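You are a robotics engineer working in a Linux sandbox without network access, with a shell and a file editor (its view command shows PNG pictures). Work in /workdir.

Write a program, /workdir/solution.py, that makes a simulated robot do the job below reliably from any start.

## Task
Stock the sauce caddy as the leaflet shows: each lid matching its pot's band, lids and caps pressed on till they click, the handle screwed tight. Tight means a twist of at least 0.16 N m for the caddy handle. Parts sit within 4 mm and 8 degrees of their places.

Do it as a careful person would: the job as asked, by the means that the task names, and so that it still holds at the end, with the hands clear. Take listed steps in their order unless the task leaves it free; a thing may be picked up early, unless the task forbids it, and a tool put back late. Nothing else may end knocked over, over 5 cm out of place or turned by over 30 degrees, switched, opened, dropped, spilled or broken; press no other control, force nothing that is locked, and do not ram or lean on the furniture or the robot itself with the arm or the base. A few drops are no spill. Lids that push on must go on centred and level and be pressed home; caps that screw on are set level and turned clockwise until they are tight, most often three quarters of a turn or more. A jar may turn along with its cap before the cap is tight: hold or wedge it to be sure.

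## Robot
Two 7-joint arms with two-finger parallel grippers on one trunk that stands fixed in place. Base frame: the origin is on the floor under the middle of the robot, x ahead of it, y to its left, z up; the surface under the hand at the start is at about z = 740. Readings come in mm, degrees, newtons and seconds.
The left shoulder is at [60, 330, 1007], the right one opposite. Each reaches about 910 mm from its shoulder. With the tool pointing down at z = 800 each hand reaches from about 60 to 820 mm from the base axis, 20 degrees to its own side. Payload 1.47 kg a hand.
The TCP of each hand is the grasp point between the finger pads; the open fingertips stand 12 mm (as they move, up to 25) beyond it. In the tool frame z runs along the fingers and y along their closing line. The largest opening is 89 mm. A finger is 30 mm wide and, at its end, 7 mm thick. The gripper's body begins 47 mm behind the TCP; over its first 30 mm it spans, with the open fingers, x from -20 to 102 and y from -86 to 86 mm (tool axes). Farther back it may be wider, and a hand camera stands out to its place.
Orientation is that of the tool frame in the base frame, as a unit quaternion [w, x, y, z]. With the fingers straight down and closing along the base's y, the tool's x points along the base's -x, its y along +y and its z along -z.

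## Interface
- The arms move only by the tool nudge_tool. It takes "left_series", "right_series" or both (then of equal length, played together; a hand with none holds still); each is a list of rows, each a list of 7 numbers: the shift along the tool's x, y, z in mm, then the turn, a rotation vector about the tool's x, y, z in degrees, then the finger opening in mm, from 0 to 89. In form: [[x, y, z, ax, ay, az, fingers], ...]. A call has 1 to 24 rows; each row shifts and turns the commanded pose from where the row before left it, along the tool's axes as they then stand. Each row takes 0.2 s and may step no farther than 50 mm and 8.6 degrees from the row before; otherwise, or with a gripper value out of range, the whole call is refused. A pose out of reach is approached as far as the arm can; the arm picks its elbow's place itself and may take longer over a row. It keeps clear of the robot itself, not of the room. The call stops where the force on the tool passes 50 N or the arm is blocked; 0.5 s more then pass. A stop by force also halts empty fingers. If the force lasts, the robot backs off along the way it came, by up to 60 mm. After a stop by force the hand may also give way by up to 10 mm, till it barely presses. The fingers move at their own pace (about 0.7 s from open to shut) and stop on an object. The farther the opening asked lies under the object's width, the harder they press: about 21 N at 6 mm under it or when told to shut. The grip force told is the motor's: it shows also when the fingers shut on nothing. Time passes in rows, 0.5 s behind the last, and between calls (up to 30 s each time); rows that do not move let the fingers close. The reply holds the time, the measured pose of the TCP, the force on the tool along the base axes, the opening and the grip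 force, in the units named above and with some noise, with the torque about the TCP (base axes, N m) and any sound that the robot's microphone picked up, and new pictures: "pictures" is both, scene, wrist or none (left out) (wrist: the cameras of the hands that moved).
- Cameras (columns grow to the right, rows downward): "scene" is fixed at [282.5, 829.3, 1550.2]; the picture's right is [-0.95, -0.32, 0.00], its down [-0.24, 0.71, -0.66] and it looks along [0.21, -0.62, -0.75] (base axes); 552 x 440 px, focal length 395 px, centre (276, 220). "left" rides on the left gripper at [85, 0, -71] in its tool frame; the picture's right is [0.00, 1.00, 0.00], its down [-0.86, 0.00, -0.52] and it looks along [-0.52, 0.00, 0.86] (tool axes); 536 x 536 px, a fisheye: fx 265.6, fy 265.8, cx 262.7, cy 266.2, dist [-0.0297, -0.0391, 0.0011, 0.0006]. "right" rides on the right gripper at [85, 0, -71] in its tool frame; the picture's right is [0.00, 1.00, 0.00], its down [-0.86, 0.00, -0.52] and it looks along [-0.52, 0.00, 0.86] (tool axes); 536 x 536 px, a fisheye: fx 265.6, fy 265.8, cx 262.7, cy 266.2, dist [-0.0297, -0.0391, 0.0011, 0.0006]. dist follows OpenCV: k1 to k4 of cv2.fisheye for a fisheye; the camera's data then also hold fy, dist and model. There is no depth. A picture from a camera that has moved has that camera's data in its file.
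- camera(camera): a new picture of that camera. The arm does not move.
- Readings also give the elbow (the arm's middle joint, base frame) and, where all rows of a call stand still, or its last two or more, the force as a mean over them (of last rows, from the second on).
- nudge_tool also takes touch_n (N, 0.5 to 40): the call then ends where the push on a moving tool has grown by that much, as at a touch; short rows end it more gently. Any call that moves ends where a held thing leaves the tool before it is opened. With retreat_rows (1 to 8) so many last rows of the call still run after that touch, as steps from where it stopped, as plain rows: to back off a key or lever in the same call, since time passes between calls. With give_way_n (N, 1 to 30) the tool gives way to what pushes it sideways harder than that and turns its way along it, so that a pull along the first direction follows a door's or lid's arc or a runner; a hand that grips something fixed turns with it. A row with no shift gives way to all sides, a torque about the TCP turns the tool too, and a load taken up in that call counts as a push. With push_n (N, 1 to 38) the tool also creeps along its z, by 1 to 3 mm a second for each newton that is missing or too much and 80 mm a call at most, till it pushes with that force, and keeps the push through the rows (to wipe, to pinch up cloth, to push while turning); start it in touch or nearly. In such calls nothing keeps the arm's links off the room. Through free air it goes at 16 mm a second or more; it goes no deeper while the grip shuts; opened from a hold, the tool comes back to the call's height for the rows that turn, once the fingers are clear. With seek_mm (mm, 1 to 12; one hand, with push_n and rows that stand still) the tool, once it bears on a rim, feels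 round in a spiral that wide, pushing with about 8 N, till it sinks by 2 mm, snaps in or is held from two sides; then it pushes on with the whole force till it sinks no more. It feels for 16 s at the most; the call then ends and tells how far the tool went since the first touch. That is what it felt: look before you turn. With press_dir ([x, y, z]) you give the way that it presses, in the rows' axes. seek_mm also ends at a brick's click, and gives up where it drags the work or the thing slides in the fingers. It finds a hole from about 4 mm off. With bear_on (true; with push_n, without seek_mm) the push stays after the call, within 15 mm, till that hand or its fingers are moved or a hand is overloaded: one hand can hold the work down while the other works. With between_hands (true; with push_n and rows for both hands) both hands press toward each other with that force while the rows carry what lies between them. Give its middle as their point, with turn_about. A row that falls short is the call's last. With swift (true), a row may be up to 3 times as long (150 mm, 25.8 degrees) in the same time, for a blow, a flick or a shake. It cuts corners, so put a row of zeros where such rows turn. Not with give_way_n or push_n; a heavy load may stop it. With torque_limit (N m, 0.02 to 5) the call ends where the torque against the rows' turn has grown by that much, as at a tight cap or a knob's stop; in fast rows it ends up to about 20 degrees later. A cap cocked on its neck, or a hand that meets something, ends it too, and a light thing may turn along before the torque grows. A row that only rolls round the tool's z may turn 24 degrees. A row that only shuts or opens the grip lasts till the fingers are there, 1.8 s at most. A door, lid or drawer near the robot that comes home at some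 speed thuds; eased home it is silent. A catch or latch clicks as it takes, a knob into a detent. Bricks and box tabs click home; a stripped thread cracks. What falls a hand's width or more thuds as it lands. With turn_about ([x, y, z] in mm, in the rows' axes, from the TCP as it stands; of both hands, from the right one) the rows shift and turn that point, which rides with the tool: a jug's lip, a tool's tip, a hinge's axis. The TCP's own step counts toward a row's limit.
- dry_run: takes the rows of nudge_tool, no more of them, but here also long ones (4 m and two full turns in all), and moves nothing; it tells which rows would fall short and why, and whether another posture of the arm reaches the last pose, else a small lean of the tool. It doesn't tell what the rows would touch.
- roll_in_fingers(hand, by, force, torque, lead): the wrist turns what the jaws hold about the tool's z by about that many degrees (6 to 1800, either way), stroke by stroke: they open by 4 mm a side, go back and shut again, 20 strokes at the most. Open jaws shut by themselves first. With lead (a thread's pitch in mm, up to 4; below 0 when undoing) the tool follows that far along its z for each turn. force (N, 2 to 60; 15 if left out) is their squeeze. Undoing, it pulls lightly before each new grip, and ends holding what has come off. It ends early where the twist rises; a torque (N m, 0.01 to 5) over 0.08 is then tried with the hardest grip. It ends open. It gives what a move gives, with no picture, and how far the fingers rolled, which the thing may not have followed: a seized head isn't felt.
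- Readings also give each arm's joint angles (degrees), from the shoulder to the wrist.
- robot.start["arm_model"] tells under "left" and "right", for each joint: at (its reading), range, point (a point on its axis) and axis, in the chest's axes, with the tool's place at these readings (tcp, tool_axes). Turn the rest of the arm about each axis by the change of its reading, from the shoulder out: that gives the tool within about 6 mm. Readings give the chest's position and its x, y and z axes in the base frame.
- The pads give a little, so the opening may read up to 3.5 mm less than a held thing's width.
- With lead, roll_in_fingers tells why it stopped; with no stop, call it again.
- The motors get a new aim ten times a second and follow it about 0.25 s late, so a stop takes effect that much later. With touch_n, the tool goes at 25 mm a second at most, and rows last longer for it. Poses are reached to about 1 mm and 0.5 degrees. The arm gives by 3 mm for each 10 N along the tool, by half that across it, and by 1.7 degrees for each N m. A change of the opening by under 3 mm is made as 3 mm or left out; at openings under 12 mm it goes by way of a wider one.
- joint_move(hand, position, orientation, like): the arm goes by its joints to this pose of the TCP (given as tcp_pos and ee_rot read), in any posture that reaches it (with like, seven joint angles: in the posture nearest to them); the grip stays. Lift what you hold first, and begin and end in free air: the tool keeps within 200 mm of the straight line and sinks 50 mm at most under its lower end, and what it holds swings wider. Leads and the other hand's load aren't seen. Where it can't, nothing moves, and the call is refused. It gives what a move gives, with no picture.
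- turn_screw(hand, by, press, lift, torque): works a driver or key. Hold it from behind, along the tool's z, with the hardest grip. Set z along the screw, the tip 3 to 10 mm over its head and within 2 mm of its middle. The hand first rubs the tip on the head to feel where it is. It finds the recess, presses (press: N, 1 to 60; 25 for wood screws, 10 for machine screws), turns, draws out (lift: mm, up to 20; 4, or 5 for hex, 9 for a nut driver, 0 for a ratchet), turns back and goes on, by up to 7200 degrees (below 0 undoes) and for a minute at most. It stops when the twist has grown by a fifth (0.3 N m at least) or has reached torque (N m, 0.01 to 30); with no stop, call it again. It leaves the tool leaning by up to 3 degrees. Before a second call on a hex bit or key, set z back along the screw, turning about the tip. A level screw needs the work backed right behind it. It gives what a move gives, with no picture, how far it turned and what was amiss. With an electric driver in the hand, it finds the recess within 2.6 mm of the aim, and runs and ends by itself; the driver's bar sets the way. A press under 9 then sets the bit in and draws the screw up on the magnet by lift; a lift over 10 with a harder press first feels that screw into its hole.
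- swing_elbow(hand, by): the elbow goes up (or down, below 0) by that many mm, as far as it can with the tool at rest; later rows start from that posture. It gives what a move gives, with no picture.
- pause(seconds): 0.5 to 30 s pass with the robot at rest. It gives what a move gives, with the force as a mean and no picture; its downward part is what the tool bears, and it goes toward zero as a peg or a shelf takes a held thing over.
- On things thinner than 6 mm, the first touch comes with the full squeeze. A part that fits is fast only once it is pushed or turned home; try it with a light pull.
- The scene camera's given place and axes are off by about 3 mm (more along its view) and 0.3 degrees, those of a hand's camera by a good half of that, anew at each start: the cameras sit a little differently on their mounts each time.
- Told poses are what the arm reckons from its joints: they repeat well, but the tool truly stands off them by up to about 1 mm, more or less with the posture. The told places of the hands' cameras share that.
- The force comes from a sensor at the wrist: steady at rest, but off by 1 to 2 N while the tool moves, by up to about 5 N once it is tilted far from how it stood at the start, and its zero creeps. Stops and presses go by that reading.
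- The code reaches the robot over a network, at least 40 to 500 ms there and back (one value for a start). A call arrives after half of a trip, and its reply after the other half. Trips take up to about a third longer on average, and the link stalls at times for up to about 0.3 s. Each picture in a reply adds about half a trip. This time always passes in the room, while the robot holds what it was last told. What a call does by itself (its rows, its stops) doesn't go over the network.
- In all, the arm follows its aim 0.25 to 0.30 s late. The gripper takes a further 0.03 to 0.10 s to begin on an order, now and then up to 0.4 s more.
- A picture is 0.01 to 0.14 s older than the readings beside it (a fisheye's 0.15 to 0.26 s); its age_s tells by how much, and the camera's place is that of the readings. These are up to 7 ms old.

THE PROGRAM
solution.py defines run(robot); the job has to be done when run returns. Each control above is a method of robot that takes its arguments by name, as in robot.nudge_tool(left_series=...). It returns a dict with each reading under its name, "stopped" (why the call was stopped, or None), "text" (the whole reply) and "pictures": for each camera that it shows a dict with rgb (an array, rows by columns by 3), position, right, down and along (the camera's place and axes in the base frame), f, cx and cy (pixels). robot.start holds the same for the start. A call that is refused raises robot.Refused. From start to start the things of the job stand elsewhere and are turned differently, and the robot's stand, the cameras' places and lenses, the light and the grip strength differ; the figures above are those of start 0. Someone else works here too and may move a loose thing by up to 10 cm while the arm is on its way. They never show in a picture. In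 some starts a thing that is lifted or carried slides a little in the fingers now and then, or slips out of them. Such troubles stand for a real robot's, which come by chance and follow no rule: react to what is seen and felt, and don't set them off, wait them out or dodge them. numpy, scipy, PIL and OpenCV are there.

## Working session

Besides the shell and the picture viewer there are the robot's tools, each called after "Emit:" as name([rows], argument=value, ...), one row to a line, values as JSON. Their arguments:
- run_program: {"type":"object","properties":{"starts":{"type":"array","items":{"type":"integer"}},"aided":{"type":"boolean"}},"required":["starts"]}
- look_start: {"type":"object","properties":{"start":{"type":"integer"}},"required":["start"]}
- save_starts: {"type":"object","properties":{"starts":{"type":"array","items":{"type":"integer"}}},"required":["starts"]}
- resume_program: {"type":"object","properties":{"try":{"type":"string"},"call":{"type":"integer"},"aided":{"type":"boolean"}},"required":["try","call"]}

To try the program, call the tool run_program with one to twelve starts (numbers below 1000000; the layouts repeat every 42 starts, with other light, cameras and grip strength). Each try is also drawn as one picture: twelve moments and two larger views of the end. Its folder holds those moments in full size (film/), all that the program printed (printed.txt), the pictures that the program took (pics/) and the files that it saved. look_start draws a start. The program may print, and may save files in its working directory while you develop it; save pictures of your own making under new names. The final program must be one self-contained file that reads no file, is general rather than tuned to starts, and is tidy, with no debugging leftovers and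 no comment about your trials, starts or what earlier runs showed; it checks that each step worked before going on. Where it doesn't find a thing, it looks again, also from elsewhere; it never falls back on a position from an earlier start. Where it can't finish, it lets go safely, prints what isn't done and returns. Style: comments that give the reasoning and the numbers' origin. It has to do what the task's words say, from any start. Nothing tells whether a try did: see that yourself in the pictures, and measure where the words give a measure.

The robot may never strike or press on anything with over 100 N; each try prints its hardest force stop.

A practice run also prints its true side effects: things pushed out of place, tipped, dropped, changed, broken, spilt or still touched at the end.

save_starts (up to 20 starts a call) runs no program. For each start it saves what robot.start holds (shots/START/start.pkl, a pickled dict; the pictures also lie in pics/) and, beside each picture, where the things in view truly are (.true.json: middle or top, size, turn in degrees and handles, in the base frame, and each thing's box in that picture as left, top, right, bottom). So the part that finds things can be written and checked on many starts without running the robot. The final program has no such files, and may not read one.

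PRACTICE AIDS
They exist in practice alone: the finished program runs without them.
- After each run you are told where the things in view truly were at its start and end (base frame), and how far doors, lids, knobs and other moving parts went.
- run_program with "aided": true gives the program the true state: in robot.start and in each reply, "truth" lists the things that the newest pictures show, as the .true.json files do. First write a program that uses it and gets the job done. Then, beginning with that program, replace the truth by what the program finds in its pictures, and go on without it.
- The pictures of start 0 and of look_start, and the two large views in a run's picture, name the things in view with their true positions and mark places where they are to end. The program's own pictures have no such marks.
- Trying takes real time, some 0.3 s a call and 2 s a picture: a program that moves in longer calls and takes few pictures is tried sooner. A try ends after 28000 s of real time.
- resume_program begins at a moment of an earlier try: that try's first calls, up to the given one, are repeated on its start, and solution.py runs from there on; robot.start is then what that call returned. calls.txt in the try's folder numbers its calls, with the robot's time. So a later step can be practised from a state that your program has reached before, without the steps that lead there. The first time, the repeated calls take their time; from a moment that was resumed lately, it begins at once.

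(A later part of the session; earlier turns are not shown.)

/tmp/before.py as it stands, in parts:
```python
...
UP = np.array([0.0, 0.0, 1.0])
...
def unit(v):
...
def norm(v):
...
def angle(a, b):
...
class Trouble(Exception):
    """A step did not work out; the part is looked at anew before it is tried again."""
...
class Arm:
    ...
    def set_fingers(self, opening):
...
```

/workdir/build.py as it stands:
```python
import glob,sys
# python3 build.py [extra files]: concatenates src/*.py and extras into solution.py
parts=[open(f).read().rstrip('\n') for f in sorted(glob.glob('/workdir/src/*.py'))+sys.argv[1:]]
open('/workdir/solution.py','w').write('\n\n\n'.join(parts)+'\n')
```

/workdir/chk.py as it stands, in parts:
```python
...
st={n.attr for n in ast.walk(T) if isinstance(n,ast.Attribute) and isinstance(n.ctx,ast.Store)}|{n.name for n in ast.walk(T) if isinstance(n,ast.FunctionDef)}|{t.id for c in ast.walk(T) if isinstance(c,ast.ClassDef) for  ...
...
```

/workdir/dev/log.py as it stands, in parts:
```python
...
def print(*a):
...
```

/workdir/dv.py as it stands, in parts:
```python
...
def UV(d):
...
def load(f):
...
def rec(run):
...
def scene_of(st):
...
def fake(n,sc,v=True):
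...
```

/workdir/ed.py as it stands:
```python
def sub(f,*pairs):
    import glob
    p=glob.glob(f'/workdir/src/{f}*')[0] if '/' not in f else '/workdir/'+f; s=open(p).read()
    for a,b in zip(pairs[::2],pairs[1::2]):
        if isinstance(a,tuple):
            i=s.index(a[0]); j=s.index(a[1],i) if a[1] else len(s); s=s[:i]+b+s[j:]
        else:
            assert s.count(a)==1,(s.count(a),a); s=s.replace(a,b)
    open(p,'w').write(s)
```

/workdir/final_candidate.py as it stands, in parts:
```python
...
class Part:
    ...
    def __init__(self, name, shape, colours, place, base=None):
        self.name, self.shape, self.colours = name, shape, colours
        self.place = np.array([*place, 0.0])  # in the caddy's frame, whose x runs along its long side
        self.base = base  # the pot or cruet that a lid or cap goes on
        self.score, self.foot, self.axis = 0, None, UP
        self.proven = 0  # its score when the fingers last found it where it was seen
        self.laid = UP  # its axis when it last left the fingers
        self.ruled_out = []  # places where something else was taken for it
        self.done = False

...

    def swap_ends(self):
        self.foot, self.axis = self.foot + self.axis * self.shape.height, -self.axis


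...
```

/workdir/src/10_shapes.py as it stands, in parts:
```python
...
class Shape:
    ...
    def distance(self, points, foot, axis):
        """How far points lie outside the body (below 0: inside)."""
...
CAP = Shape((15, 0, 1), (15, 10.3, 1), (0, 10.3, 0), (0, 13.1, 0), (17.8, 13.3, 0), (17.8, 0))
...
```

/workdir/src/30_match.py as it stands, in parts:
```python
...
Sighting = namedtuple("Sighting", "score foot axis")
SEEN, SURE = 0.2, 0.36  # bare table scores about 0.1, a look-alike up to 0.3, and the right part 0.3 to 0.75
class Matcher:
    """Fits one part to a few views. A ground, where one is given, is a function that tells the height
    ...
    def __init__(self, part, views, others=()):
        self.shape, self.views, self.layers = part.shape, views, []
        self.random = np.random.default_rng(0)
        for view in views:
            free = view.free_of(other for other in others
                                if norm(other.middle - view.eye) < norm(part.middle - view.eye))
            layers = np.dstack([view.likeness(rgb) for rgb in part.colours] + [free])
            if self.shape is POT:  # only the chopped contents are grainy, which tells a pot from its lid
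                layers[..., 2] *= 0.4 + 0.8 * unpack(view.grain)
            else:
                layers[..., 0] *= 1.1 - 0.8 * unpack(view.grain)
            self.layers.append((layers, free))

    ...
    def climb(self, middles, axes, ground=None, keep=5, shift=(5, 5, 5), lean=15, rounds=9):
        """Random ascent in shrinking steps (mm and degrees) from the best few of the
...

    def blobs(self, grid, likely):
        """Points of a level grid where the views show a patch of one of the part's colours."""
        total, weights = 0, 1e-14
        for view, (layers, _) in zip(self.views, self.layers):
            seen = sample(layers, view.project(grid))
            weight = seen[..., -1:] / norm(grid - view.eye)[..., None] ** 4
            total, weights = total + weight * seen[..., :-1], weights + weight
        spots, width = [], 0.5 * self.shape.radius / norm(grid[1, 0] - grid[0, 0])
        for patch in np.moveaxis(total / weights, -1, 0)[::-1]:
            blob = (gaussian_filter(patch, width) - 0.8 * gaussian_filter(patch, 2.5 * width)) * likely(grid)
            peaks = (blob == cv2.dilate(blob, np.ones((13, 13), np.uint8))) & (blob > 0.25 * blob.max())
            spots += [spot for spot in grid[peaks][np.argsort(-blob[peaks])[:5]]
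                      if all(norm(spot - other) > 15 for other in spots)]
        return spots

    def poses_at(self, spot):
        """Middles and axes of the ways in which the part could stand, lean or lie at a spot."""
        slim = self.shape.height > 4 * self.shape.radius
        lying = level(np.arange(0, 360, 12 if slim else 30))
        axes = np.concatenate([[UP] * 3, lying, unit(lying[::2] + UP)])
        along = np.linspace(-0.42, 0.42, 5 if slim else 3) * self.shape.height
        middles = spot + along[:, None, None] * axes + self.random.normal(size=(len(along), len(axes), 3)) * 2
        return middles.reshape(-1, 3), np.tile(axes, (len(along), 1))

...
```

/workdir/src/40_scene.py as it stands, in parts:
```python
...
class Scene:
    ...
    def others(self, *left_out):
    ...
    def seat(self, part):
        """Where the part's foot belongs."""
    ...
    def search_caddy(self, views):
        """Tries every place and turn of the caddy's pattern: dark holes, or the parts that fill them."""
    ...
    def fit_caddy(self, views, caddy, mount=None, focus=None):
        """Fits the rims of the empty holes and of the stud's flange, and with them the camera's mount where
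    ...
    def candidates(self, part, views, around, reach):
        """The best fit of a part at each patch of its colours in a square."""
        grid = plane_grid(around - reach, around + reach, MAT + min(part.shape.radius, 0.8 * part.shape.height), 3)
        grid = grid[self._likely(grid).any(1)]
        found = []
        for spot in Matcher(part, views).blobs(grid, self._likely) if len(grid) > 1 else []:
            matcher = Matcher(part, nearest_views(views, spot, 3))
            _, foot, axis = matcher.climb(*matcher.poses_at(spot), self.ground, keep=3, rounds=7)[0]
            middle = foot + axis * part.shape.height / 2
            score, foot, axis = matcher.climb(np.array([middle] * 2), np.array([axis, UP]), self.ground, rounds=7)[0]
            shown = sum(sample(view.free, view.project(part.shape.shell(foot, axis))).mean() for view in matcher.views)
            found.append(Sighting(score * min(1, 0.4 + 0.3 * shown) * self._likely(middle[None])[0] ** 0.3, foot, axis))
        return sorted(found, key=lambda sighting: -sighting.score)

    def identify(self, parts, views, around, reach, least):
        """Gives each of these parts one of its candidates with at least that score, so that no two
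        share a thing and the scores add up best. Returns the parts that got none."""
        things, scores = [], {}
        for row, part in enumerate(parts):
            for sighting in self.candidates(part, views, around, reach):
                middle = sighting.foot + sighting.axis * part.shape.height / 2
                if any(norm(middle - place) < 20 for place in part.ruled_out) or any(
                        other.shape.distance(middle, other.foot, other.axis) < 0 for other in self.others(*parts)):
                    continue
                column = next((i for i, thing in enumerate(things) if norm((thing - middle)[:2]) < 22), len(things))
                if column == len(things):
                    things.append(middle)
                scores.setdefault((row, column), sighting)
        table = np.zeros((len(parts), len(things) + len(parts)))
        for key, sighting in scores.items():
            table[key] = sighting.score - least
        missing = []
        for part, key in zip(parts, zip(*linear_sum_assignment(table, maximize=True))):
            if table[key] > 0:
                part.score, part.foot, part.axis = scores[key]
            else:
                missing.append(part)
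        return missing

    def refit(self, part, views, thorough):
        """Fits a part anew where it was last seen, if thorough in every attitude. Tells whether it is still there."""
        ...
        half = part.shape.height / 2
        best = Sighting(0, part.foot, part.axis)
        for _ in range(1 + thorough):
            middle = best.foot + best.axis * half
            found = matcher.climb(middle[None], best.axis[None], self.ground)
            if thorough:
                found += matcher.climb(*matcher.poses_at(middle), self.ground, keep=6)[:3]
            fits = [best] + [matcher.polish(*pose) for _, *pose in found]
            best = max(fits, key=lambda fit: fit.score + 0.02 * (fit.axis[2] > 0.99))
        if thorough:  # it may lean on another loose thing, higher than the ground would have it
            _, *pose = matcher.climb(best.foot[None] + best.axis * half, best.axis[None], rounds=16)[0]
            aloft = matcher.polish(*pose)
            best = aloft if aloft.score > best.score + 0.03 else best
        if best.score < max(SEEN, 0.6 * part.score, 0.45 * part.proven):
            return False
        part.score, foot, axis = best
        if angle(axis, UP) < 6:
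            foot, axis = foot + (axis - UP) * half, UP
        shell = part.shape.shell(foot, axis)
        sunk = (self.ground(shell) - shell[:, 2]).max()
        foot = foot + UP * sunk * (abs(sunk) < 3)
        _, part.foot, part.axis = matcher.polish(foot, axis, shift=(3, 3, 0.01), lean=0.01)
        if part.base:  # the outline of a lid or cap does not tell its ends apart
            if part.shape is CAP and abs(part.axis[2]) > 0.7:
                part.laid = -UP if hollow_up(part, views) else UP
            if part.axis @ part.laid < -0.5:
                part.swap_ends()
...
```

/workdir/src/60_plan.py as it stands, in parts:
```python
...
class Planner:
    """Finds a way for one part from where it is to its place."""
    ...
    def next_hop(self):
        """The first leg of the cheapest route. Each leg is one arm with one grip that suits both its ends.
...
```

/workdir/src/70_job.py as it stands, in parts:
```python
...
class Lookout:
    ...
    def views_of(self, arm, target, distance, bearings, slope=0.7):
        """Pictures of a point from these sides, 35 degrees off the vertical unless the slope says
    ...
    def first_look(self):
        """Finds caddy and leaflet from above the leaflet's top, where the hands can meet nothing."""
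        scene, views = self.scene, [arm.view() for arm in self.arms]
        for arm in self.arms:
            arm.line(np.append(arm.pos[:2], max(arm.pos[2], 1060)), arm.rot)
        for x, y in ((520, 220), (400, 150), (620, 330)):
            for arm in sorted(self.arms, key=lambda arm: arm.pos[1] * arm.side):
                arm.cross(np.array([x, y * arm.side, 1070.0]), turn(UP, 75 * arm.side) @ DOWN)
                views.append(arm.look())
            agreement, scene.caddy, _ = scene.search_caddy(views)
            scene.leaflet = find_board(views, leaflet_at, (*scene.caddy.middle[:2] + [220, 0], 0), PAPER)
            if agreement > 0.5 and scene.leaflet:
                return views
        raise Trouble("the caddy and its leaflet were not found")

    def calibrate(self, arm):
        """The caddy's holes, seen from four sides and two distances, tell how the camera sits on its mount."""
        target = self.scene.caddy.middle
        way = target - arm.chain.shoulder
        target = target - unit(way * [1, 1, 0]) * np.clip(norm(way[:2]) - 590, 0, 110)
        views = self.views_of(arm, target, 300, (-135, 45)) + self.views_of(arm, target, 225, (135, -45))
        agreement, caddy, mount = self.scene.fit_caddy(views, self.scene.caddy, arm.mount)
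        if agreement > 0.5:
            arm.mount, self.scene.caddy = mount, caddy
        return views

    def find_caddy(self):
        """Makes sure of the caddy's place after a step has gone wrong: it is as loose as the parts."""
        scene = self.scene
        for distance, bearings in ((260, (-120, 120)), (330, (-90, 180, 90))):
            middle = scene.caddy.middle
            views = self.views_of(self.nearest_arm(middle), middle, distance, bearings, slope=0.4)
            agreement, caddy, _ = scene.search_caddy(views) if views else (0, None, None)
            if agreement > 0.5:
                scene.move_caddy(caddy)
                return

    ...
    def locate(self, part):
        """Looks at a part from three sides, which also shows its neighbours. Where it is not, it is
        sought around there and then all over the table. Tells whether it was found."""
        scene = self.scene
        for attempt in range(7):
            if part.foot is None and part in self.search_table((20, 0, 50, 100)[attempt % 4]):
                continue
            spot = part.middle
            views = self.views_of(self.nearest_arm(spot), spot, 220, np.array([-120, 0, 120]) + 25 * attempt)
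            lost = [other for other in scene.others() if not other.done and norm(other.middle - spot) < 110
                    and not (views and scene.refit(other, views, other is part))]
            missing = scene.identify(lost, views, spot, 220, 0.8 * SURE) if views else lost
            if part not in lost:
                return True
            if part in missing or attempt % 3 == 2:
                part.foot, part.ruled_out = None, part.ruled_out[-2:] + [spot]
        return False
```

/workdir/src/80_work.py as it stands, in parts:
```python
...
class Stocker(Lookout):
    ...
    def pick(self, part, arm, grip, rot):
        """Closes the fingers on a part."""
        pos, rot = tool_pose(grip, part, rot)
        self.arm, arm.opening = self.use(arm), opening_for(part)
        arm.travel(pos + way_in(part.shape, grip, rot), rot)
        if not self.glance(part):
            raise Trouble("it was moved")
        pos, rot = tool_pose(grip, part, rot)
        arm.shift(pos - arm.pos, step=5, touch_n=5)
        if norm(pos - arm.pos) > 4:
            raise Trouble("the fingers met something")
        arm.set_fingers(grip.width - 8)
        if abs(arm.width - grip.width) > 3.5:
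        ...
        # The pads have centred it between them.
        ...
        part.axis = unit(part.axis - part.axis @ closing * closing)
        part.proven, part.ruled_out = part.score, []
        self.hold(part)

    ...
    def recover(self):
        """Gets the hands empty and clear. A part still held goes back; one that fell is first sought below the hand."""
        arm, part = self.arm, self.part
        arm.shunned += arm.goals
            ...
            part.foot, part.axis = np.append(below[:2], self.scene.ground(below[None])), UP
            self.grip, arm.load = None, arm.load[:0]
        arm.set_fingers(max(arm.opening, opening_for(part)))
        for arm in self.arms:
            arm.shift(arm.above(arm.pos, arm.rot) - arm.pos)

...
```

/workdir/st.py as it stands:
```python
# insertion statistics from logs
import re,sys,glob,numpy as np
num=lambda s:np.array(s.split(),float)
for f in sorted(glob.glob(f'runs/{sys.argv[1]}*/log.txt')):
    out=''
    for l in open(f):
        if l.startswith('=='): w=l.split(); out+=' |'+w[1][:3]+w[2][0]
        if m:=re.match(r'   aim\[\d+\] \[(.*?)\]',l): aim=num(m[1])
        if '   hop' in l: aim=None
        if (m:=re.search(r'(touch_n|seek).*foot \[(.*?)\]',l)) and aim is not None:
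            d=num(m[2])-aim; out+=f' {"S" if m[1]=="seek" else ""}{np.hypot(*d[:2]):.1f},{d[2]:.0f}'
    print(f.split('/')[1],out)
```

```bash
cd /workdir && python3 - <<'E'
from ed import sub
sub('70',('''            if agreement > 0.5 and scene.leaflet:''','''    def find_caddy'''),'''            if agreement > 0.5 and scene.leaflet:
                break
        if agreement < 0.2 or not scene.leaflet:  # before the cameras are calibrated, half of the rims may disagree
            raise Trouble("the caddy and its leaflet were not found")

    def calibrate(self, arm):
        """The caddy's holes, seen from four sides and two distances, tell how the camera sits on its mount."""
        scene = self.scene
        for shift in (0, 30, 60):
            way = (scene.caddy.middle - arm.chain.shoulder) * [1, 1, 0]
            target = scene.caddy.middle - unit(way) * np.clip(norm(way) - 590, 0, 110)
            views = self.views_of(arm, target, 300, (shift - 135, shift + 45))
            views += self.views_of(arm, target, 225, (shift + 135, shift - 45))
            if views:
                agreement, caddy, mount = scene.fit_caddy(views, scene.caddy, arm.mount)
                if agreement > 0.65:
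                    arm.mount, scene.caddy = mount, caddy
                    return views
                scene.caddy = scene.search_caddy(views)[1]
        raise Trouble("the caddy's holes were not seen clearly")

''','''                part.foot, part.ruled_out = None, part.ruled_out[-2:] + [spot]
''','''                part.forget(spot)
''')
sub('15','''        self.ruled_out = []  # places where something else was taken for it
''','''        self.doubted = []  # places where something else may have been taken for it
''','''    def swap_ends(self):''','''    def forget(self, place):
        self.foot, self.doubted = None, self.doubted + [place]

    def swap_ends(self):''')
sub('80','part.proven, part.ruled_out =','part.proven, part.doubted =','''            self.grip, arm.load = None, arm.load[:0]
        arm.set_fingers(max''','''            self.grip, arm.load = None, arm.load[:0]
        elif part.foot is not None and part.score < min(SURE, 0.7 * part.proven):
            part.forget(part.middle)
        arm.set_fingers(max''','''        """Gets the hands empty and clear. A part still held goes back; one that fell is first sought below the hand."""
''','''        """Gets the hands empty and clear. A part still held goes back, one that fell is first sought
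        below the hand, and a thing that looked little like it is taken for something else."""
''')
sub('40',('''        things, scores = [], {}
''','''        table = np.zeros((len(parts), len(things)'''),'''        found, stud = [], self.seat(self.parts[-1])
        for row, part in enumerate(parts):
            for score, foot, axis in self.candidates(part, views, around, reach):
                middle = foot + axis * part.shape.height / 2
                taken = any(other.shape.distance(middle, other.foot, other.axis) < 0 for other in self.others(*parts))
                if not taken and not (part.shape is CAP and norm(middle - stud) < 14):  # its brass looks like a cap
                    score *= 0.5 ** sum(norm(middle - place) < 20 for place in part.doubted)
                    found.append((Sighting(score, foot, axis), middle, row))
        things, scores = [], {}
        for sighting, middle, row in sorted(found, key=lambda entry: -entry[0].score):
            same = [norm((centre - middle)[:2]) < 22 or parts[kind].shape.distance(middle, *best[1:]) < 0
                    for best, centre, kind in things]
            if not any(same):
                things.append((sighting, middle, row))
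            scores.setdefault((row, np.argmax(same + [True])), sighting)
''','''        for spot in Matcher(part, views).blobs(grid, self._likely) if len(grid) > 1 else []:
''','''        count = 15 if part.proven or part.doubted else 5  # one that has gone astray may show poorly, on wood or in shade
        for spot in Matcher(part, views).blobs(grid, self._likely, count) if len(grid) > 1 else []:
''','''            score, foot, axis = matcher.climb(np.array([middle] * 2), np.array([axis, UP]), self.ground, rounds=7)[0]
''','''            axes = np.array([axis, UP, -UP] if part.shape is CAP else [axis, UP])
            score, foot, axis = matcher.climb(np.array([middle] * len(axes)), axes, self.ground, rounds=7)[0]
''','''        return sorted(found, key=lambda sighting: -sighting.score)
''','''        return found
''')
sub('30','def blobs(self, grid, likely):','def blobs(self, grid, likely, count):','''where the views show a patch of one of the part's colours.''','''where the views show a patch of one of the part's colours, so many for each.''',
'(blob > 0.25 * blob.max())','(blob > 1.25 / count * blob.max())','[np.argsort(-blob[peaks])[:5]]','[np.argsort(-blob[peaks])[:count]]')
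E
python3 build.py; python3 chk.py; cat > t27.py <<'E'
from dv import *
R,P=rec('029_start130')
for k in (159,172):
    r=R[k]; sc=scene_of(r[3]); views=[UV(P[i]) for i in r[2]]; p=sc.by['oil cap']; p.proven=.47; t=time.time()
    print([(round(float(s.score),2),s.foot.astype(int).tolist()) for s in sc.candidates(p,views,*r[4])],time.time()-t)
    ps=[sc.by[n] for n in r[1]]; print(sc.identify(ps,views,*r[4],.12),[(q.name,round(q.score,2),q.middle,q.axis) for q in ps])
E
python3 t27.py
```

```text
once: []
lines 1713 long 0 121
[(0.32, [539, 72, 764]), (0.35, [813, 271, 758]), (0.12, [609, 30, 814]), (0.0, [770, -7, 749]), (0.18, [470, -13, 806]), (0.13, [589, -57, 838]), (0.17, [593, 157, 809]), (0.1, [615, 190, 829]), (0.0, [783, 32, 749]), (0.16, [442, 37, 808]), (0.0, [830, 195, 752]), (0.2, [436, 112, 785]), (0.11, [447, 149, 809]), (0.13, [538, 1, 805]), (0.12, [472, 231, 775]), (0.17, [470, -12, 803]), (0.14, [489, 126, 778]), (0.16, [442, 129, 785]), (0.18, [626, -60, 836]), (0.12, [615, 200, 825]), (0.14, [499, 188, 790]), (0.18, [364, 192, 761]), (0.1, [650, -18, 773]), (0.11, [580, -14, 777])] 4.562978506088257
[] [('oil cap', np.float64(0.35), array([813.39, 271.29, 749.34]), array([-0.02,  0.03, -1.  ]))]
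[(0.27, [538, 72, 766]), (0.11, [1078, 412, 749]), (0.13, [609, 23, 811]), (0.0, [759, -5, 755]), (0.14, [1033, 263, 748]), (0.31, [748, -338, 753]), (0.41, [813, 271, 760]), (0.17, [649, 190, 777]), (0.1, [1074, 467, 752]), (0.08, [945, 304, 761]), (0.2, [483, 702, 751]), (0.0, [773, 37, 752]), (0.09, [878, 307, 758]), (0.0, [832, 195, 752]), (0.0, [351, 378, 752]), (0.13, [1083, 364, 750]), (0.11, [498, -34, 807]), (0.19, [426, -61, 787]), (0.0, [1102, 519, 760]), (0.11, [1087, -319, 744]), (0.12, [583, 26, 782]), (0.19, [518, 701, 748])] 3.910658121109009
[] [('oil cap', np.float64(0.41), array([815.13, 271.5 , 751.48]), array([ 0.21,  0.03, -0.98])), ('vinegar cap', np.float64(0.48), array([ 575.59, -176.03,  759.74]), array([0.01, 0.07, 1.  ])), ('handle', np.float64(0.5), array([ 770.56, -278.36,  754.73]), array([0.18, 0.98, 0.01]))]
```

```bash
cd /workdir && python3 - <<'E'
from ed import sub
sub('40','''            axes = np.array([axis, UP, -UP] if part.shape is CAP else [axis, UP])
            score, foot, axis = matcher.climb(np.array([middle] * len(axes)), axes, self.ground, rounds=7)[0]
''','''            axes = np.array([axis, *matcher.standing])
            score, foot, axis = matcher.climb(np.array([middle] * len(axes)), axes, self.ground, rounds=7)[0]
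''','  # one that has gone astray may show poorly, on wood or in shade','  # a stray part may show poorly, on wood or in shade',
'0.02 * (fit.axis[2] > 0.99)','0.02 * (abs(fit.axis[2]) > 0.99)','''        if angle(axis, UP) < 6:
            foot, axis = foot + (axis - UP) * half, UP
''','''        for upright in matcher.standing:
            if angle(axis, upright) < 6:
                foot, axis = foot + (axis - upright) * half, upright
''')
sub('30','''        self.random = np.random.default_rng(0)
''','''        self.random = np.random.default_rng(0)
        self.standing = [UP, -UP] if self.shape is CAP else [UP]  # a cap looks quite different on its head
''','[[UP] * 3, lying','[self.standing * 3, lying')
E
python3 build.py; python3 chk.py; python3 t27.py | grep -v "^\[(" ; nproc
cat > t28.py <<'E'
# replay survey identify + thorough cap refits against the recorded results
from dv import *
from multiprocessing import Pool
def job(run):
    R,P=rec(run); out=[]
    k=next(i for i,r in enumerate(R) if r[0]=='identify'); r=R[k]; sc=scene_of(r[3]); views=[UV(P[i]) for i in r[2]]
    miss=sc.identify(sc.parts,views,*r[4],.12); st=next(r for r in R if r[0]=='stock')[3]['parts']
    for p in sc.parts:
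        s,f,a,_=st[p.name]
        if p in miss or norm(p.middle-f-a*p.shape.height/2)>12: out.append(('ID',p.name,round(float(p.score),2),p in miss or (p.middle-f-a*p.shape.height/2).round()))
    for k,r in enumerate(R):
        if r[0]=='refit' and 'cap' in r[1]:
            sc=scene_of(r[3]); p=sc.by[r[1]]; ok=sc.refit(p,[UV(P[i]) for i in r[2]],True)
            if ok and (norm(p.foot-r[4][0])>1 or angle(p.axis,r[4][1])>3): out.append((k,r[1],round(float(p.score),2),p.foot-r[4][0],p.axis,r[4][1],r[5] and r[5]['tilt']))
    return run,out
runs=[os.path.basename(os.path.dirname(f)) for a in sys.argv[1:] for f in sorted(glob.glob(f'/workdir/runs/{a}*/rec.pkl')) if 'start142' not in f]
with Pool(os.cpu_count()) as pool:
    for x in pool.imap(job,runs): print(x,flush=True)
E
time timeout 560 python3 t28.py 027 028 029
```

```text
once: []
lines 1715 long 0 120
[] [('oil cap', np.float64(0.36), array([814.06, 270.94, 749.88]), array([ 0.06,  0.05, -1.  ]))]
[] [('oil cap', np.float64(0.4), array([814.91, 270.64, 751.27]), array([ 0.15, -0.11, -0.98])), ('vinegar cap', np.float64(0.48), array([ 575.26, -175.42,  759.76]), array([0.07, 0.  , 1.  ])), ('handle', np.float64(0.5), array([ 770.56, -278.36,  754.73]), array([0.18, 0.98, 0.01]))]
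2
('027_start102', [])
('027_start104', [])
('027_start113', [])
('027_start117', [])
('027_start121', [])
('027_start124', [])
('027_start135', [])
('028_start108', [])
('028_start109', [])
('028_start115', [])
('028_start116', [])
('028_start119', [])
('028_start90', [])
('028_start98', [])
('029_start130', [(160, 'oil cap', 0.23, array([-1.46, -1.78, 23.49]), array([-0.29, -0.4 ,  0.87]), array([-0.,  0.,  1.]), None), (173, 'oil cap', 0.23, array([ 11.  , -15.49,  -2.45]), array([0.18, 0.98, 0.08]), array([ 0.99, -0.07, -0.13]), None)])
('029_start133', [])
('029_start136', [])
('029_start139', [])
('029_start145', [])
('029_start149', [])
real	6m17.908s
user	12m4.247s
sys	0m18.528s
```

```bash
cd /workdir && cat mkres.py; ls dev; cat > t29.py <<'E'
from dv import *
R,P=rec('029_start130'); sc=scene_of(R[172][3]); p=sc.by['oil cap']; p.foot,p.axis=np.array([813.5,271,757.8]),-UP
f,arms=fake(130,sc,False)
for c in (False,True):
    h=Planner(sc,arms,p,c).next_hop(); print(h and (h.arm.name,h.grip,angle(h.take[:,2],-UP),h.target))
E
python3 t29.py
```

```text
# mkres.py RUN stockname index -> dev/res.py (state for resume_program)
from dv import *
import base64
R,P=rec(sys.argv[1]); r=[r for r in R if r[0]=='stock' and r[1]==sys.argv[2]][int(sys.argv[3])]; print('call',r[2])
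open('dev/res.py','w').write(f'''
import base64
_ST,_MO=pickle.loads(base64.b64decode({base64.b64encode(pickle.dumps(r[3:5]))}))
def _survey(s):
    sc=s.scene; sc.caddy,sc.leaflet,*m=[Slab(*b) for b in _ST['slabs']]; sc.set_mats(*m)
    for p in sc.parts: p.score,p.foot,p.axis,p.done=_ST['parts'][p.name]; p.proven=p.score*(p.name=={sys.argv[2]!r})
    for a,m in zip(s.arms,_MO): a.mount=m
Stocker.survey=_survey
_AM=pickle.loads(base64.b64decode({base64.b64encode(pickle.dumps(pickle.load(open('shots/0/start.pkl','rb'))['arm_model']))}))
@_wrap(Arm,'__init__')
def _(o,s,r,*a): r.start.setdefault('arm_model',_AM); o(s,r,*a)
@_wrap(Stocker,'stock')
def _(o,s,p,*a):
    if p.name in {sys.argv[2:]!r} and _N[0]<100: o(s,p,*a)
''')
cal.py
collect.py
exp1.py
exp2.py
log.py
res.py
('left', Grip(foot=array([-4.6 ,  0.  , 20.88]), axis=array([0.59, 0.  , 0.81]), width=np.float64(26.6), cost=2.9), np.float64(36.00000000000001), Pose(foot=array([ 438.07, -154.75,  763.3 ]), axis=array([ 0.71, -0.71,  0.  ])))
('left', Grip(foot=array([-9.69,  0.  , 24.58]), axis=array([0.59, 0.  , 0.81]), width=np.float64(26.6), cost=2.9), np.float64(36.00000000000001), Pose(foot=array([ 438.07, -154.75,  763.3 ]), axis=array([ 0.71, -0.71,  0.  ])))
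```

```bash
cd /workdir && python3 mkres.py 029_start130 "oil cap" 1 && python3 build.py dev/log.py dev/res.py
```

```text
call 602
```

Emit:
resume_program(try="029_start130", call=602, aided=false)

```text
start 130: the program ran to its end; ended at 1417 s after 102 calls; force stops 0; side effects: none; picture: runs/030_start130/film.png
truly, at the start (base frame, mm): sauce caddy middle [536.0, 72.0, 760.0], turned -92.0 degrees; carrot pot middle [435.0, 390.0, 773.0], turned -90.0 degrees; celery pot middle [486.0, 529.0, 769.0], turned 102.0 degrees; onion pot middle [476.0, -327.0, 773.0], turned 162.0 degrees; garlic pot middle [519.0, -165.0, 773.0], turned -93.0 degrees; tomato pot middle [594.0, 334.0, 773.0], turned 67.0 degrees; walnut pot middle [376.0, -316.0, 769.0], turned 36.0 degrees; oil cruet middle [734.0, 417.0, 787.0], turned -111.0 degrees; vinegar cruet middle [677.0, -187.0, 797.0], turned 102.0 degrees; small salt shaker middle [583.0, 506.0, 783.0], turned -133.0 degrees; small pepper shaker middle [604.0, -243.0, 783.0], turned 127.0 degrees; orange pot lid middle [513.0, 390.0, 756.0], turned -90.0 degrees; green pot lid middle [384.0, 298.0, 754.0], turned 101.0 degrees; white pot lid middle [514.0, -245.0, 756.0], turned -93.0 degrees; yellow pot lid middle [442.0, -171.0, 756.0], turned 93.0 degrees; red pot lid middle [406.0, 522.0, 752.0], turned -103.0 degrees
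truly, at the end (base frame, mm): sauce caddy middle [537.0, 72.0, 760.0], turned -92.0 degrees; carrot pot middle [469.0, 186.0, 771.0], turned -105.0 degrees; celery pot middle [467.0, 111.0, 771.0], turned -34.0 degrees; onion pot middle [465.0, 38.0, 771.0], turned -168.0 degrees; garlic pot middle [463.0, -37.0, 771.0], turned -78.0 degrees; tomato pot middle [543.0, 183.0, 771.0], turned 67.0 degrees; walnut pot middle [537.0, -38.0, 771.0], turned 64.0 degrees; oil cruet middle [615.0, 181.0, 795.0], turned -127.0 degrees; vinegar cruet middle [608.0, -41.0, 795.0], turned 166.0 degrees; small salt shaker middle [613.0, 115.0, 781.0], turned -149.0 degrees; small pepper shaker middle [610.0, 26.0, 781.0], turned 157.0 degrees; orange pot lid middle [469.0, 186.0, 792.0], turned -90.0 degrees; green pot lid middle [467.0, 111.0, 792.0], turned 56.0 degrees; white pot lid middle [465.0, 38.0, 792.0], turned -63.0 degrees; yellow pot lid middle [463.0, -37.0, 792.0], turned 93.0 degrees; red pot lid middle [543.0, 183.0, 792.0], turned 121.0 degrees
Not done: vinegar cap, handle
END 102 1324.9972171783447 28.692339043
```

```bash
cd /workdir && grep -c snap runs/030_start130/log.txt; python3 build.py dev/log.py
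```

```text
1
```

Emit:
run_program(starts=[142,152,153,160,167,172,184], aided=false)

```text
start 142: the program ran to its end; ended at 1703 s after 832 calls; force stops 0; side effects: none; picture: runs/031_start142/film.png
truly, at the start (base frame, mm): sauce caddy middle [578.0, 180.0, 760.0], turned -90.0 degrees; carrot pot middle [435.0, 490.0, 773.0], turned -90.0 degrees; celery pot middle [531.0, 602.0, 773.0], turned -69.0 degrees; onion pot middle [438.0, -248.0, 773.0], turned -145.0 degrees; garlic pot middle [543.0, -22.0, 773.0], turned 86.0 degrees; tomato pot middle [507.0, 395.0, 773.0], turned -106.0 degrees; walnut pot middle [398.0, -121.0, 773.0], turned 17.0 degrees; oil cruet middle [643.0, 433.0, 797.0], turned 60.0 degrees; vinegar cruet middle [650.0, -23.0, 797.0], turned -158.0 degrees; small salt shaker middle [573.0, 439.0, 783.0], turned 106.0 degrees; small pepper shaker middle [506.0, -250.0, 783.0], turned 63.0 degrees; orange pot lid middle [513.0, 490.0, 756.0], turned -90.0 degrees; green pot lid middle [389.0, 372.0, 752.0], turned -104.0 degrees; white pot lid middle [513.0, -130.0, 756.0], turned -90.0 degrees; yellow pot lid middle [428.0, -19.0, 756.0], turned 11.0 degrees; red pot lid middle [395.0, 598.0, 753.0], turned -136.0 degrees
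truly, at the end (base frame, mm): sauce caddy middle [579.0, 180.0, 760.0], turned -90.0 degrees; carrot pot middle [508.0, 291.0, 771.0], turned -123.0 degrees; celery pot middle [508.0, 217.0, 771.0], turned -128.0 degrees; garlic pot middle [508.0, 69.0, 771.0], turned 106.0 degrees; tomato pot middle [583.0, 292.0, 771.0], turned -105.0 degrees; walnut pot middle [582.0, 70.0, 771.0], turned 18.0 degrees; oil cruet middle [654.0, 292.0, 795.0], turned 45.0 degrees; vinegar cruet middle [654.0, 70.0, 795.0], turned -128.0 degrees; small salt shaker middle [654.0, 226.0, 781.0], turned 106.0 degrees; small pepper shaker middle [654.0, 135.0, 781.0], turned 93.0 degrees; orange pot lid middle [508.0, 291.0, 792.0], turned -90.0 degrees; green pot lid middle [508.0, 217.0, 792.0], turned -135.0 degrees; white pot lid middle [508.0, 144.0, 792.0], turned -75.0 degrees; yellow pot lid middle [508.0, 69.0, 792.0], turned 11.0 degrees; red pot lid middle [583.0, 292.0, 792.0], turned 74.0 degrees; brown pot lid middle [582.0, 70.0, 792.0], turned -176.0 degrees
garlic pot: stopped in row 4 (left hand): the held thing left the tool; the commanded pose is now the measured
tomato pot: it was moved
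handle: stopped in row 5 (right hand): the held thing left the tool; the commanded pose is now the measured on
The caddy is stocked.
END 832 2099.094481945038 202.395908522

start 152: the program ran to its end; ended at 1254 s after 674 calls; force stops 0; side effects: none; picture: runs/031_start152/film.png
truly, at the start (base frame, mm): sauce caddy middle [500.0, 81.0, 760.0], turned -87.0 degrees; carrot pot middle [339.0, 394.0, 773.0], turned -92.0 degrees; celery pot middle [420.0, 471.0, 773.0], turned -92.0 degrees; onion pot middle [335.0, -310.0, 773.0], turned -90.0 degrees; garlic pot middle [413.0, -150.0, 773.0], turned -90.0 degrees; tomato pot middle [414.0, 311.0, 773.0], turned -92.0 degrees; walnut pot middle [305.0, -184.0, 773.0], turned -19.0 degrees; oil cruet middle [572.0, 359.0, 797.0], turned -141.0 degrees; vinegar cruet middle [644.0, -214.0, 787.0], turned 52.0 degrees; small salt shaker middle [485.0, 440.0, 783.0], turned 42.0 degrees; small pepper shaker middle [493.0, -270.0, 783.0], turned -90.0 degrees; orange pot lid middle [417.0, 391.0, 756.0], turned -92.0 degrees; green pot lid middle [306.0, 277.0, 753.0], turned -95.0 degrees; white pot lid middle [413.0, -230.0, 756.0], turned -90.0 degrees; yellow pot lid middle [309.0, -97.0, 752.0], turned -116.0 degrees; red pot lid middle [342.0, 474.0, 756.0], turned -92.0 degrees
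truly, at the end (base frame, mm): sauce caddy middle [501.0, 81.0, 760.0], turned -87.0 degrees; carrot pot middle [425.0, 188.0, 771.0], turned -107.0 degrees; celery pot middle [429.0, 113.0, 771.0], turned -122.0 degrees; onion pot middle [432.0, 40.0, 771.0], turned -60.0 degrees; garlic pot middle [436.0, -34.0, 771.0], turned -60.0 degrees; tomato pot middle [499.0, 192.0, 771.0], turned -93.0 degrees; walnut pot middle [510.0, -30.0, 771.0], turned -34.0 degrees; oil cruet middle [571.0, 195.0, 795.0], turned -154.0 degrees; vinegar cruet middle [582.0, -26.0, 795.0], turned 52.0 degrees; small salt shaker middle [574.0, 130.0, 781.0], turned 27.0 degrees; small pepper shaker middle [579.0, 40.0, 781.0], turned -46.0 degrees; orange pot lid middle [425.0, 188.0, 792.0], turned -107.0 degrees; green pot lid middle [429.0, 113.0, 792.0], turned 8.0 degrees; white pot lid middle [432.0, 40.0, 792.0], turned -75.0 degrees; yellow pot lid middle [436.0, -34.0, 792.0], turned -175.0 degrees; red pot lid middle [499.0, 192.0, 792.0], turned -122.0 degrees
The caddy is stocked.
END 674 1619.9021863937378 119.157876086

start 153: the program ran to its end; ended at 1345 s after 692 calls; force stops 0; side effects: none; picture: runs/031_start153/film.png
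truly, at the start (base frame, mm): sauce caddy middle [518.0, 99.0, 760.0], turned -176.0 degrees; carrot pot middle [335.0, 390.0, 773.0], turned -90.0 degrees; celery pot middle [413.0, 470.0, 773.0], turned -90.0 degrees; onion pot middle [332.0, -345.0, 773.0], turned 176.0 degrees; garlic pot middle [413.0, -150.0, 773.0], turned -90.0 degrees; tomato pot middle [501.0, 335.0, 773.0], turned 114.0 degrees; walnut pot middle [486.0, -336.0, 773.0], turned -163.0 degrees; oil cruet middle [657.0, 501.0, 787.0], turned 161.0 degrees; vinegar cruet middle [611.0, -129.0, 797.0], turned -18.0 degrees; small salt shaker middle [474.0, 490.0, 783.0], turned 34.0 degrees; small pepper shaker middle [486.0, -234.0, 783.0], turned 145.0 degrees; orange pot lid middle [417.0, 328.0, 756.0], turned -159.0 degrees; green pot lid middle [289.0, 298.0, 755.0], turned -69.0 degrees; white pot lid middle [413.0, -230.0, 756.0], turned -90.0 degrees; yellow pot lid middle [335.0, -150.0, 756.0], turned -90.0 degrees; red pot lid middle [324.0, 483.0, 756.0], turned -49.0 degrees
truly, at the end (base frame, mm): sauce caddy middle [518.0, 98.0, 760.0], turned -176.0 degrees; carrot pot middle [624.0, 177.0, 771.0], turned -105.0 degrees; celery pot middle [551.0, 172.0, 771.0], turned -120.0 degrees; onion pot middle [477.0, 167.0, 771.0], turned -138.0 degrees; garlic pot middle [402.0, 161.0, 771.0], turned -60.0 degrees; tomato pot middle [630.0, 103.0, 771.0], turned 69.0 degrees; walnut pot middle [408.0, 87.0, 771.0], turned -103.0 degrees; oil cruet middle [635.0, 31.0, 795.0], turned 85.0 degrees; vinegar cruet middle [414.0, 16.0, 795.0], turned -19.0 degrees; small salt shaker middle [569.0, 26.0, 781.0], turned 5.0 degrees; small pepper shaker middle [479.0, 21.0, 781.0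], turned 160.0 degrees; orange pot lid middle [624.0, 177.0, 792.0], turned 171.0 degrees; green pot lid middle [551.0, 172.0, 792.0], turned -83.0 degrees; white pot lid middle [477.0, 167.0, 792.0], turned -90.0 degrees; yellow pot lid middle [402.0, 161.0, 792.0], turned -60.0 degrees; red pot lid middle [630.0, 103.0, 792.0], turned -94.0 degrees
The caddy is stocked.
END 692 1713.033518075943 129.366415228

start 160: the program ran to its end; ended at 1655 s after 705 calls; force stops 0; side effects: none; picture: runs/031_start160/film.png
truly, at the start (base frame, mm): sauce caddy middle [428.0, 27.0, 760.0], turned -95.0 degrees; carrot pot middle [285.0, 340.0, 773.0], turned -90.0 degrees; celery pot middle [396.0, 458.0, 773.0], turned -13.0 degrees; onion pot middle [271.0, -374.0, 773.0], turned 127.0 degrees; garlic pot middle [355.0, -211.0, 773.0], turned -85.0 degrees; tomato pot middle [348.0, 252.0, 773.0], turned 120.0 degrees; walnut pot middle [248.0, -281.0, 773.0], turned -99.0 degrees; oil cruet middle [604.0, 447.0, 787.0], turned -149.0 degrees; vinegar cruet middle [536.0, -221.0, 797.0], turned 16.0 degrees; small salt shaker middle [443.0, 380.0, 783.0], turned -90.0 degrees; small pepper shaker middle [441.0, -256.0, 783.0], turned -170.0 degrees; orange pot lid middle [363.0, 340.0, 756.0], turned -90.0 degrees; green pot lid middle [243.0, 239.0, 755.0], turned -154.0 degrees; white pot lid middle [362.0, -291.0, 756.0], turned -85.0 degrees; yellow pot lid middle [239.0, -183.0, 753.0], turned 62.0 degrees; red pot lid middle [265.0, 466.0, 754.0], turned -103.0 degrees
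truly, at the end (base frame, mm): sauce caddy middle [428.0, 26.0, 760.0], turned -95.0 degrees; carrot pot middle [368.0, 142.0, 771.0], turned -61.0 degrees; celery pot middle [361.0, 68.0, 771.0], turned -73.0 degrees; onion pot middle [354.0, -4.0, 771.0], turned -173.0 degrees; garlic pot middle [347.0, -79.0, 771.0], turned -39.0 degrees; tomato pot middle [441.0, 135.0, 771.0], turned 91.0 degrees; walnut pot middle [423.0, -86.0, 771.0], turned -84.0 degrees; oil cruet middle [513.0, 130.0, 795.0], turned -179.0 degrees; vinegar cruet middle [494.0, -91.0, 795.0], turned 16.0 degrees; small salt shaker middle [507.0, 63.0, 781.0], turned -104.0 degrees; small pepper shaker middle [499.0, -25.0, 781.0], turned -125.0 degrees; orange pot lid middle [368.0, 142.0, 792.0], turned -105.0 degrees; green pot lid middle [361.0, 68.0, 792.0], turned 145.0 degrees; white pot lid middle [354.0, -4.0, 792.0], turned -40.0 degrees; yellow pot lid middle [347.0, -79.0, 792.0], turned -28.0 degrees; red pot lid middle [441.0, 135.0, 792.0], turned 124.0 degrees
carrot pot: it was moved
The caddy is stocked.
END 705 1999.0365340709686 135.154084847

start 167: the program ran to its end; ended at 1472 s after 689 calls; force stops 0; side effects: none; picture: runs/031_start167/film.png
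truly, at the start (base frame, mm): sauce caddy middle [530.0, 79.0, 760.0], turned -89.0 degrees; carrot pot middle [362.0, 392.0, 773.0], turned 78.0 degrees; celery pot middle [475.0, 474.0, 773.0], turned -96.0 degrees; onion pot middle [328.0, -333.0, 769.0], turned -105.0 degrees; garlic pot middle [463.0, -150.0, 773.0], turned -90.0 degrees; tomato pot middle [459.0, 315.0, 773.0], turned -96.0 degrees; walnut pot middle [349.0, -243.0, 773.0], turned 178.0 degrees; oil cruet middle [594.0, 295.0, 797.0], turned 37.0 degrees; vinegar cruet middle [685.0, -162.0, 787.0], turned 5.0 degrees; small salt shaker middle [540.0, 507.0, 783.0], turned 16.0 degrees; small pepper shaker middle [543.0, -270.0, 783.0], turned -90.0 degrees; orange pot lid middle [467.0, 394.0, 756.0], turned -96.0 degrees; green pot lid middle [382.0, 322.0, 756.0], turned -96.0 degrees; white pot lid middle [463.0, -230.0, 756.0], turned -90.0 degrees; yellow pot lid middle [347.0, -150.0, 756.0], turned 55.0 degrees; red pot lid middle [373.0, 494.0, 756.0], turned -157.0 degrees
truly, at the end (base frame, mm): sauce caddy middle [530.0, 79.0, 760.0], turned -89.0 degrees; carrot pot middle [458.0, 188.0, 771.0], turned 33.0 degrees; celery pot middle [459.0, 114.0, 771.0], turned -140.0 degrees; onion pot middle [461.0, 41.0, 771.0], turned -60.0 degrees; garlic pot middle [463.0, -34.0, 771.0], turned -105.0 degrees; tomato pot middle [531.0, 190.0, 771.0], turned -95.0 degrees; walnut pot middle [536.0, -31.0, 771.0], turned -152.0 degrees; oil cruet middle [603.0, 191.0, 795.0], turned -7.0 degrees; vinegar cruet middle [609.0, -29.0, 795.0], turned -11.0 degrees; small salt shaker middle [604.0, 127.0, 781.0], turned 2.0 degrees; small pepper shaker middle [606.0, 37.0, 781.0],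 turned -66.0 degrees; orange pot lid middle [458.0, 188.0, 792.0], turned -111.0 degrees; green pot lid middle [459.0, 114.0, 792.0], turned -141.0 degrees; white pot lid middle [461.0, 41.0, 792.0], turned -75.0 degrees; yellow pot lid middle [463.0, -34.0, 792.0], turned 85.0 degrees; red pot lid middle [531.0, 190.0, 792.0], turned 173.0 degrees
The caddy is stocked.
END 689 1836.6801760196686 120.19794862

start 172: the program ran to its end; ended at 1371 s after 728 calls; force stops 0; side effects: none; picture: runs/031_start172/film.png
truly, at the start (base frame, mm): sauce caddy middle [536.0, 72.0, 760.0], turned -92.0 degrees; carrot pot middle [435.0, 390.0, 773.0], turned -90.0 degrees; celery pot middle [486.0, 529.0, 769.0], turned 102.0 degrees; onion pot middle [476.0, -327.0, 773.0], turned 162.0 degrees; garlic pot middle [519.0, -165.0, 773.0], turned -93.0 degrees; tomato pot middle [594.0, 334.0, 773.0], turned 67.0 degrees; walnut pot middle [376.0, -316.0, 769.0], turned 36.0 degrees; oil cruet middle [734.0, 417.0, 787.0], turned -111.0 degrees; vinegar cruet middle [677.0, -187.0, 797.0], turned 102.0 degrees; small salt shaker middle [583.0, 506.0, 783.0], turned -133.0 degrees; small pepper shaker middle [604.0, -243.0, 783.0], turned 127.0 degrees; orange pot lid middle [513.0, 390.0, 756.0], turned -90.0 degrees; green pot lid middle [384.0, 298.0, 754.0], turned 101.0 degrees; white pot lid middle [514.0, -245.0, 756.0], turned -93.0 degrees; yellow pot lid middle [442.0, -171.0, 756.0], turned 93.0 degrees; red pot lid middle [406.0, 522.0, 752.0], turned -103.0 degrees
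truly, at the end (base frame, mm): sauce caddy middle [537.0, 72.0, 760.0], turned -92.0 degrees; carrot pot middle [470.0, 185.0, 771.0], turned -105.0 degrees; celery pot middle [468.0, 111.0, 771.0], turned -34.0 degrees; onion pot middle [465.0, 37.0, 771.0], turned -150.0 degrees; garlic pot middle [464.0, -36.0, 771.0], turned -109.0 degrees; tomato pot middle [544.0, 184.0, 771.0], turned 38.0 degrees; walnut pot middle [538.0, -38.0, 771.0], turned 64.0 degrees; oil cruet middle [616.0, 182.0, 795.0], turned -141.0 degrees; vinegar cruet middle [610.0, -40.0, 795.0], turned 117.0 degrees; small salt shaker middle [613.0, 114.0, 781.0], turned -148.0 degrees; small pepper shaker middle [611.0, 26.0, 781.0], turned 157.0 degrees; orange pot lid middle [470.0, 185.0, 792.0], turned -120.0 degrees; green pot lid middle [468.0, 111.0, 792.0], turned 55.0 degrees; white pot lid middle [465.0, 37.0, 792.0], turned -78.0 degrees; yellow pot lid middle [464.0, -36.0, 792.0], turned 123.0 degrees; red pot lid middle [544.0, 184.0, 792.0], turned 133.0 degrees
handle: stopped in row 4 (right hand): the held thing left the tool; the commanded pose is now the measured on
The caddy is stocked.
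END 728 1743.0258407592773 142.88837677

start 184: the program ran to its end; ended at 1340 s after 696 calls; force stops 0; side effects: none; picture: runs/031_start184/film.png
truly, at the start (base frame, mm): sauce caddy middle [578.0, 180.0, 760.0], turned -90.0 degrees; carrot pot middle [435.0, 490.0, 773.0], turned -90.0 degrees; celery pot middle [531.0, 602.0, 773.0], turned -69.0 degrees; onion pot middle [438.0, -248.0, 773.0], turned -145.0 degrees; garlic pot middle [543.0, -22.0, 773.0], turned 86.0 degrees; tomato pot middle [507.0, 395.0, 773.0], turned -106.0 degrees; walnut pot middle [398.0, -121.0, 773.0], turned 17.0 degrees; oil cruet middle [643.0, 433.0, 797.0], turned 60.0 degrees; vinegar cruet middle [650.0, -23.0, 797.0], turned -158.0 degrees; small salt shaker middle [573.0, 439.0, 783.0], turned 106.0 degrees; small pepper shaker middle [506.0, -250.0, 783.0], turned 63.0 degrees; orange pot lid middle [513.0, 490.0, 756.0], turned -90.0 degrees; green pot lid middle [389.0, 372.0, 752.0], turned -104.0 degrees; white pot lid middle [513.0, -130.0, 756.0], turned -90.0 degrees; yellow pot lid middle [428.0, -19.0, 756.0], turned 11.0 degrees; red pot lid middle [395.0, 598.0, 753.0], turned -136.0 degrees
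truly, at the end (base frame, mm): sauce caddy middle [578.0, 180.0, 760.0], turned -90.0 degrees; carrot pot middle [508.0, 290.0, 771.0], turned -105.0 degrees; celery pot middle [508.0, 217.0, 771.0], turned -129.0 degrees; onion pot middle [508.0, 144.0, 771.0], turned -130.0 degrees; garlic pot middle [508.0, 70.0, 771.0], turned 72.0 degrees; tomato pot middle [582.0, 290.0, 771.0], turned -122.0 degrees; walnut pot middle [582.0, 70.0, 771.0], turned 32.0 degrees; oil cruet middle [654.0, 290.0, 795.0], turned 46.0 degrees; vinegar cruet middle [654.0, 69.0, 795.0], turned -143.0 degrees; small salt shaker middle [654.0, 225.0, 781.0], turned 92.0 degrees; small pepper shaker middle [653.0, 136.0, 781.0], turned 108.0 degrees; orange pot lid middle [508.0, 291.0, 792.0], turned -89.0 degrees; green pot lid middle [508.0, 217.0, 792.0], turned -135.0 degrees; white pot lid middle [508.0, 144.0, 792.0], turned -89.0 degrees; yellow pot lid middle [508.0, 70.0, 792.0], turned 26.0 degrees; red pot lid middle [582.0, 290.0, 792.0], turned 74.0 degrees
The caddy is stocked.
END 696 1667.9824936389923 127.068515082
```

```bash
cd /workdir; python3 st.py 031 | cut -c1-220; python3 ends.py 031
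```

```text
031_start142  |carp 0.3,1 |celp 0.3,1 |onip 0.6,1 |garp |garp 0.4,1 |tomp |tomp 0.9,13 0.6,0 |walp 0.2,0 |carl 1.1,1 |cell 0.4,1 |onil 0.3,1 |garl 0.7,1 |toml 0.7,0 |wall 0.9,1 |sals 0.7,0 |peps 0.2,1 |oilc 0.8,0 |vinc 0
031_start152  |carp 0.5,0 |celp 0.4,0 |onip 0.3,0 |garp 0.3,0 |tomp 0.4,1 |walp 0.7,0 |carl 0.5,1 |cell 0.7,1 |onil 0.9,1 |garl 0.2,2 |toml 0.8,1 |wall 0.4,1 |sals 0.6,13 0.6,0 |peps 0.5,13 0.4,0 |oilc 0.5,-1 |vinc 0.6,1
031_start153  |carp 0.6,0 |celp 0.4,-0 |onip 0.4,1 |garp 0.6,0 |tomp 0.4,12 0.6,0 |walp 0.4,0 |carl 0.7,1 |cell 0.8,1 |onil 0.7,1 |garl 0.9,1 |toml 0.9,1 |wall 0.8,1 |sals 0.2,0 |peps 0.1,0 |oilc 0.6,0 |vinc 0.2,0 |oilc 
031_start160  |carp |carp 1.1,0 |celp 0.8,0 |onip 0.7,1 |garp 0.8,1 |tomp 0.6,0 |walp 0.7,0 |carl 0.4,1 |cell 0.7,1 |onil 0.6,2 |garl 0.3,2 |toml 0.6,1 |wall 0.4,1 |sals 0.8,0 |peps 0.9,14 0.8,13 1.5,14 0.8,13 1.1,-0 |oi
031_start167  |carp 1.0,0 |celp 0.8,0 |onip 0.6,0 |garp 0.4,0 |tomp 0.2,0 |walp 0.5,0 |carl 0.3,1 |cell 0.7,1 |onil 0.9,1 |garl 0.7,1 |toml 0.9,1 |wall 0.8,1 |sals 0.6,14 0.1,13 0.9,14 1.0,14 1.2,0 |peps 0.4,14 0.7,0 |oi
031_start172  |carp 0.6,0 |celp 0.6,1 |onip 0.7,0 |garp 0.8,0 |tomp 1.1,0 |walp 0.6,0 |carl 1.0,1 |cell 0.2,0 |onil 0.8,1 |garl 0.6,1 |toml 1.1,1 |wall 0.4,1 |sals 0.6,0 |peps 0.8,13 0.6,0 |oilc 0.5,13 0.4,13 1.7,14 1.6,
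031_start184  |carp 0.8,0 |celp 0.4,0 |onip 0.6,0 |garp 0.5,0 |tomp 0.5,0 |walp 0.7,-0 |carl 0.6,1 |cell 0.8,1 |onil 0.6,1 |garl 0.5,1 |toml 0.4,1 |wall 0.9,1 |sals 0.5,0 |peps 0.4,0 |oilc 0.4,-0 |vinc 0.3,-0 |oilc 1.2,1
```

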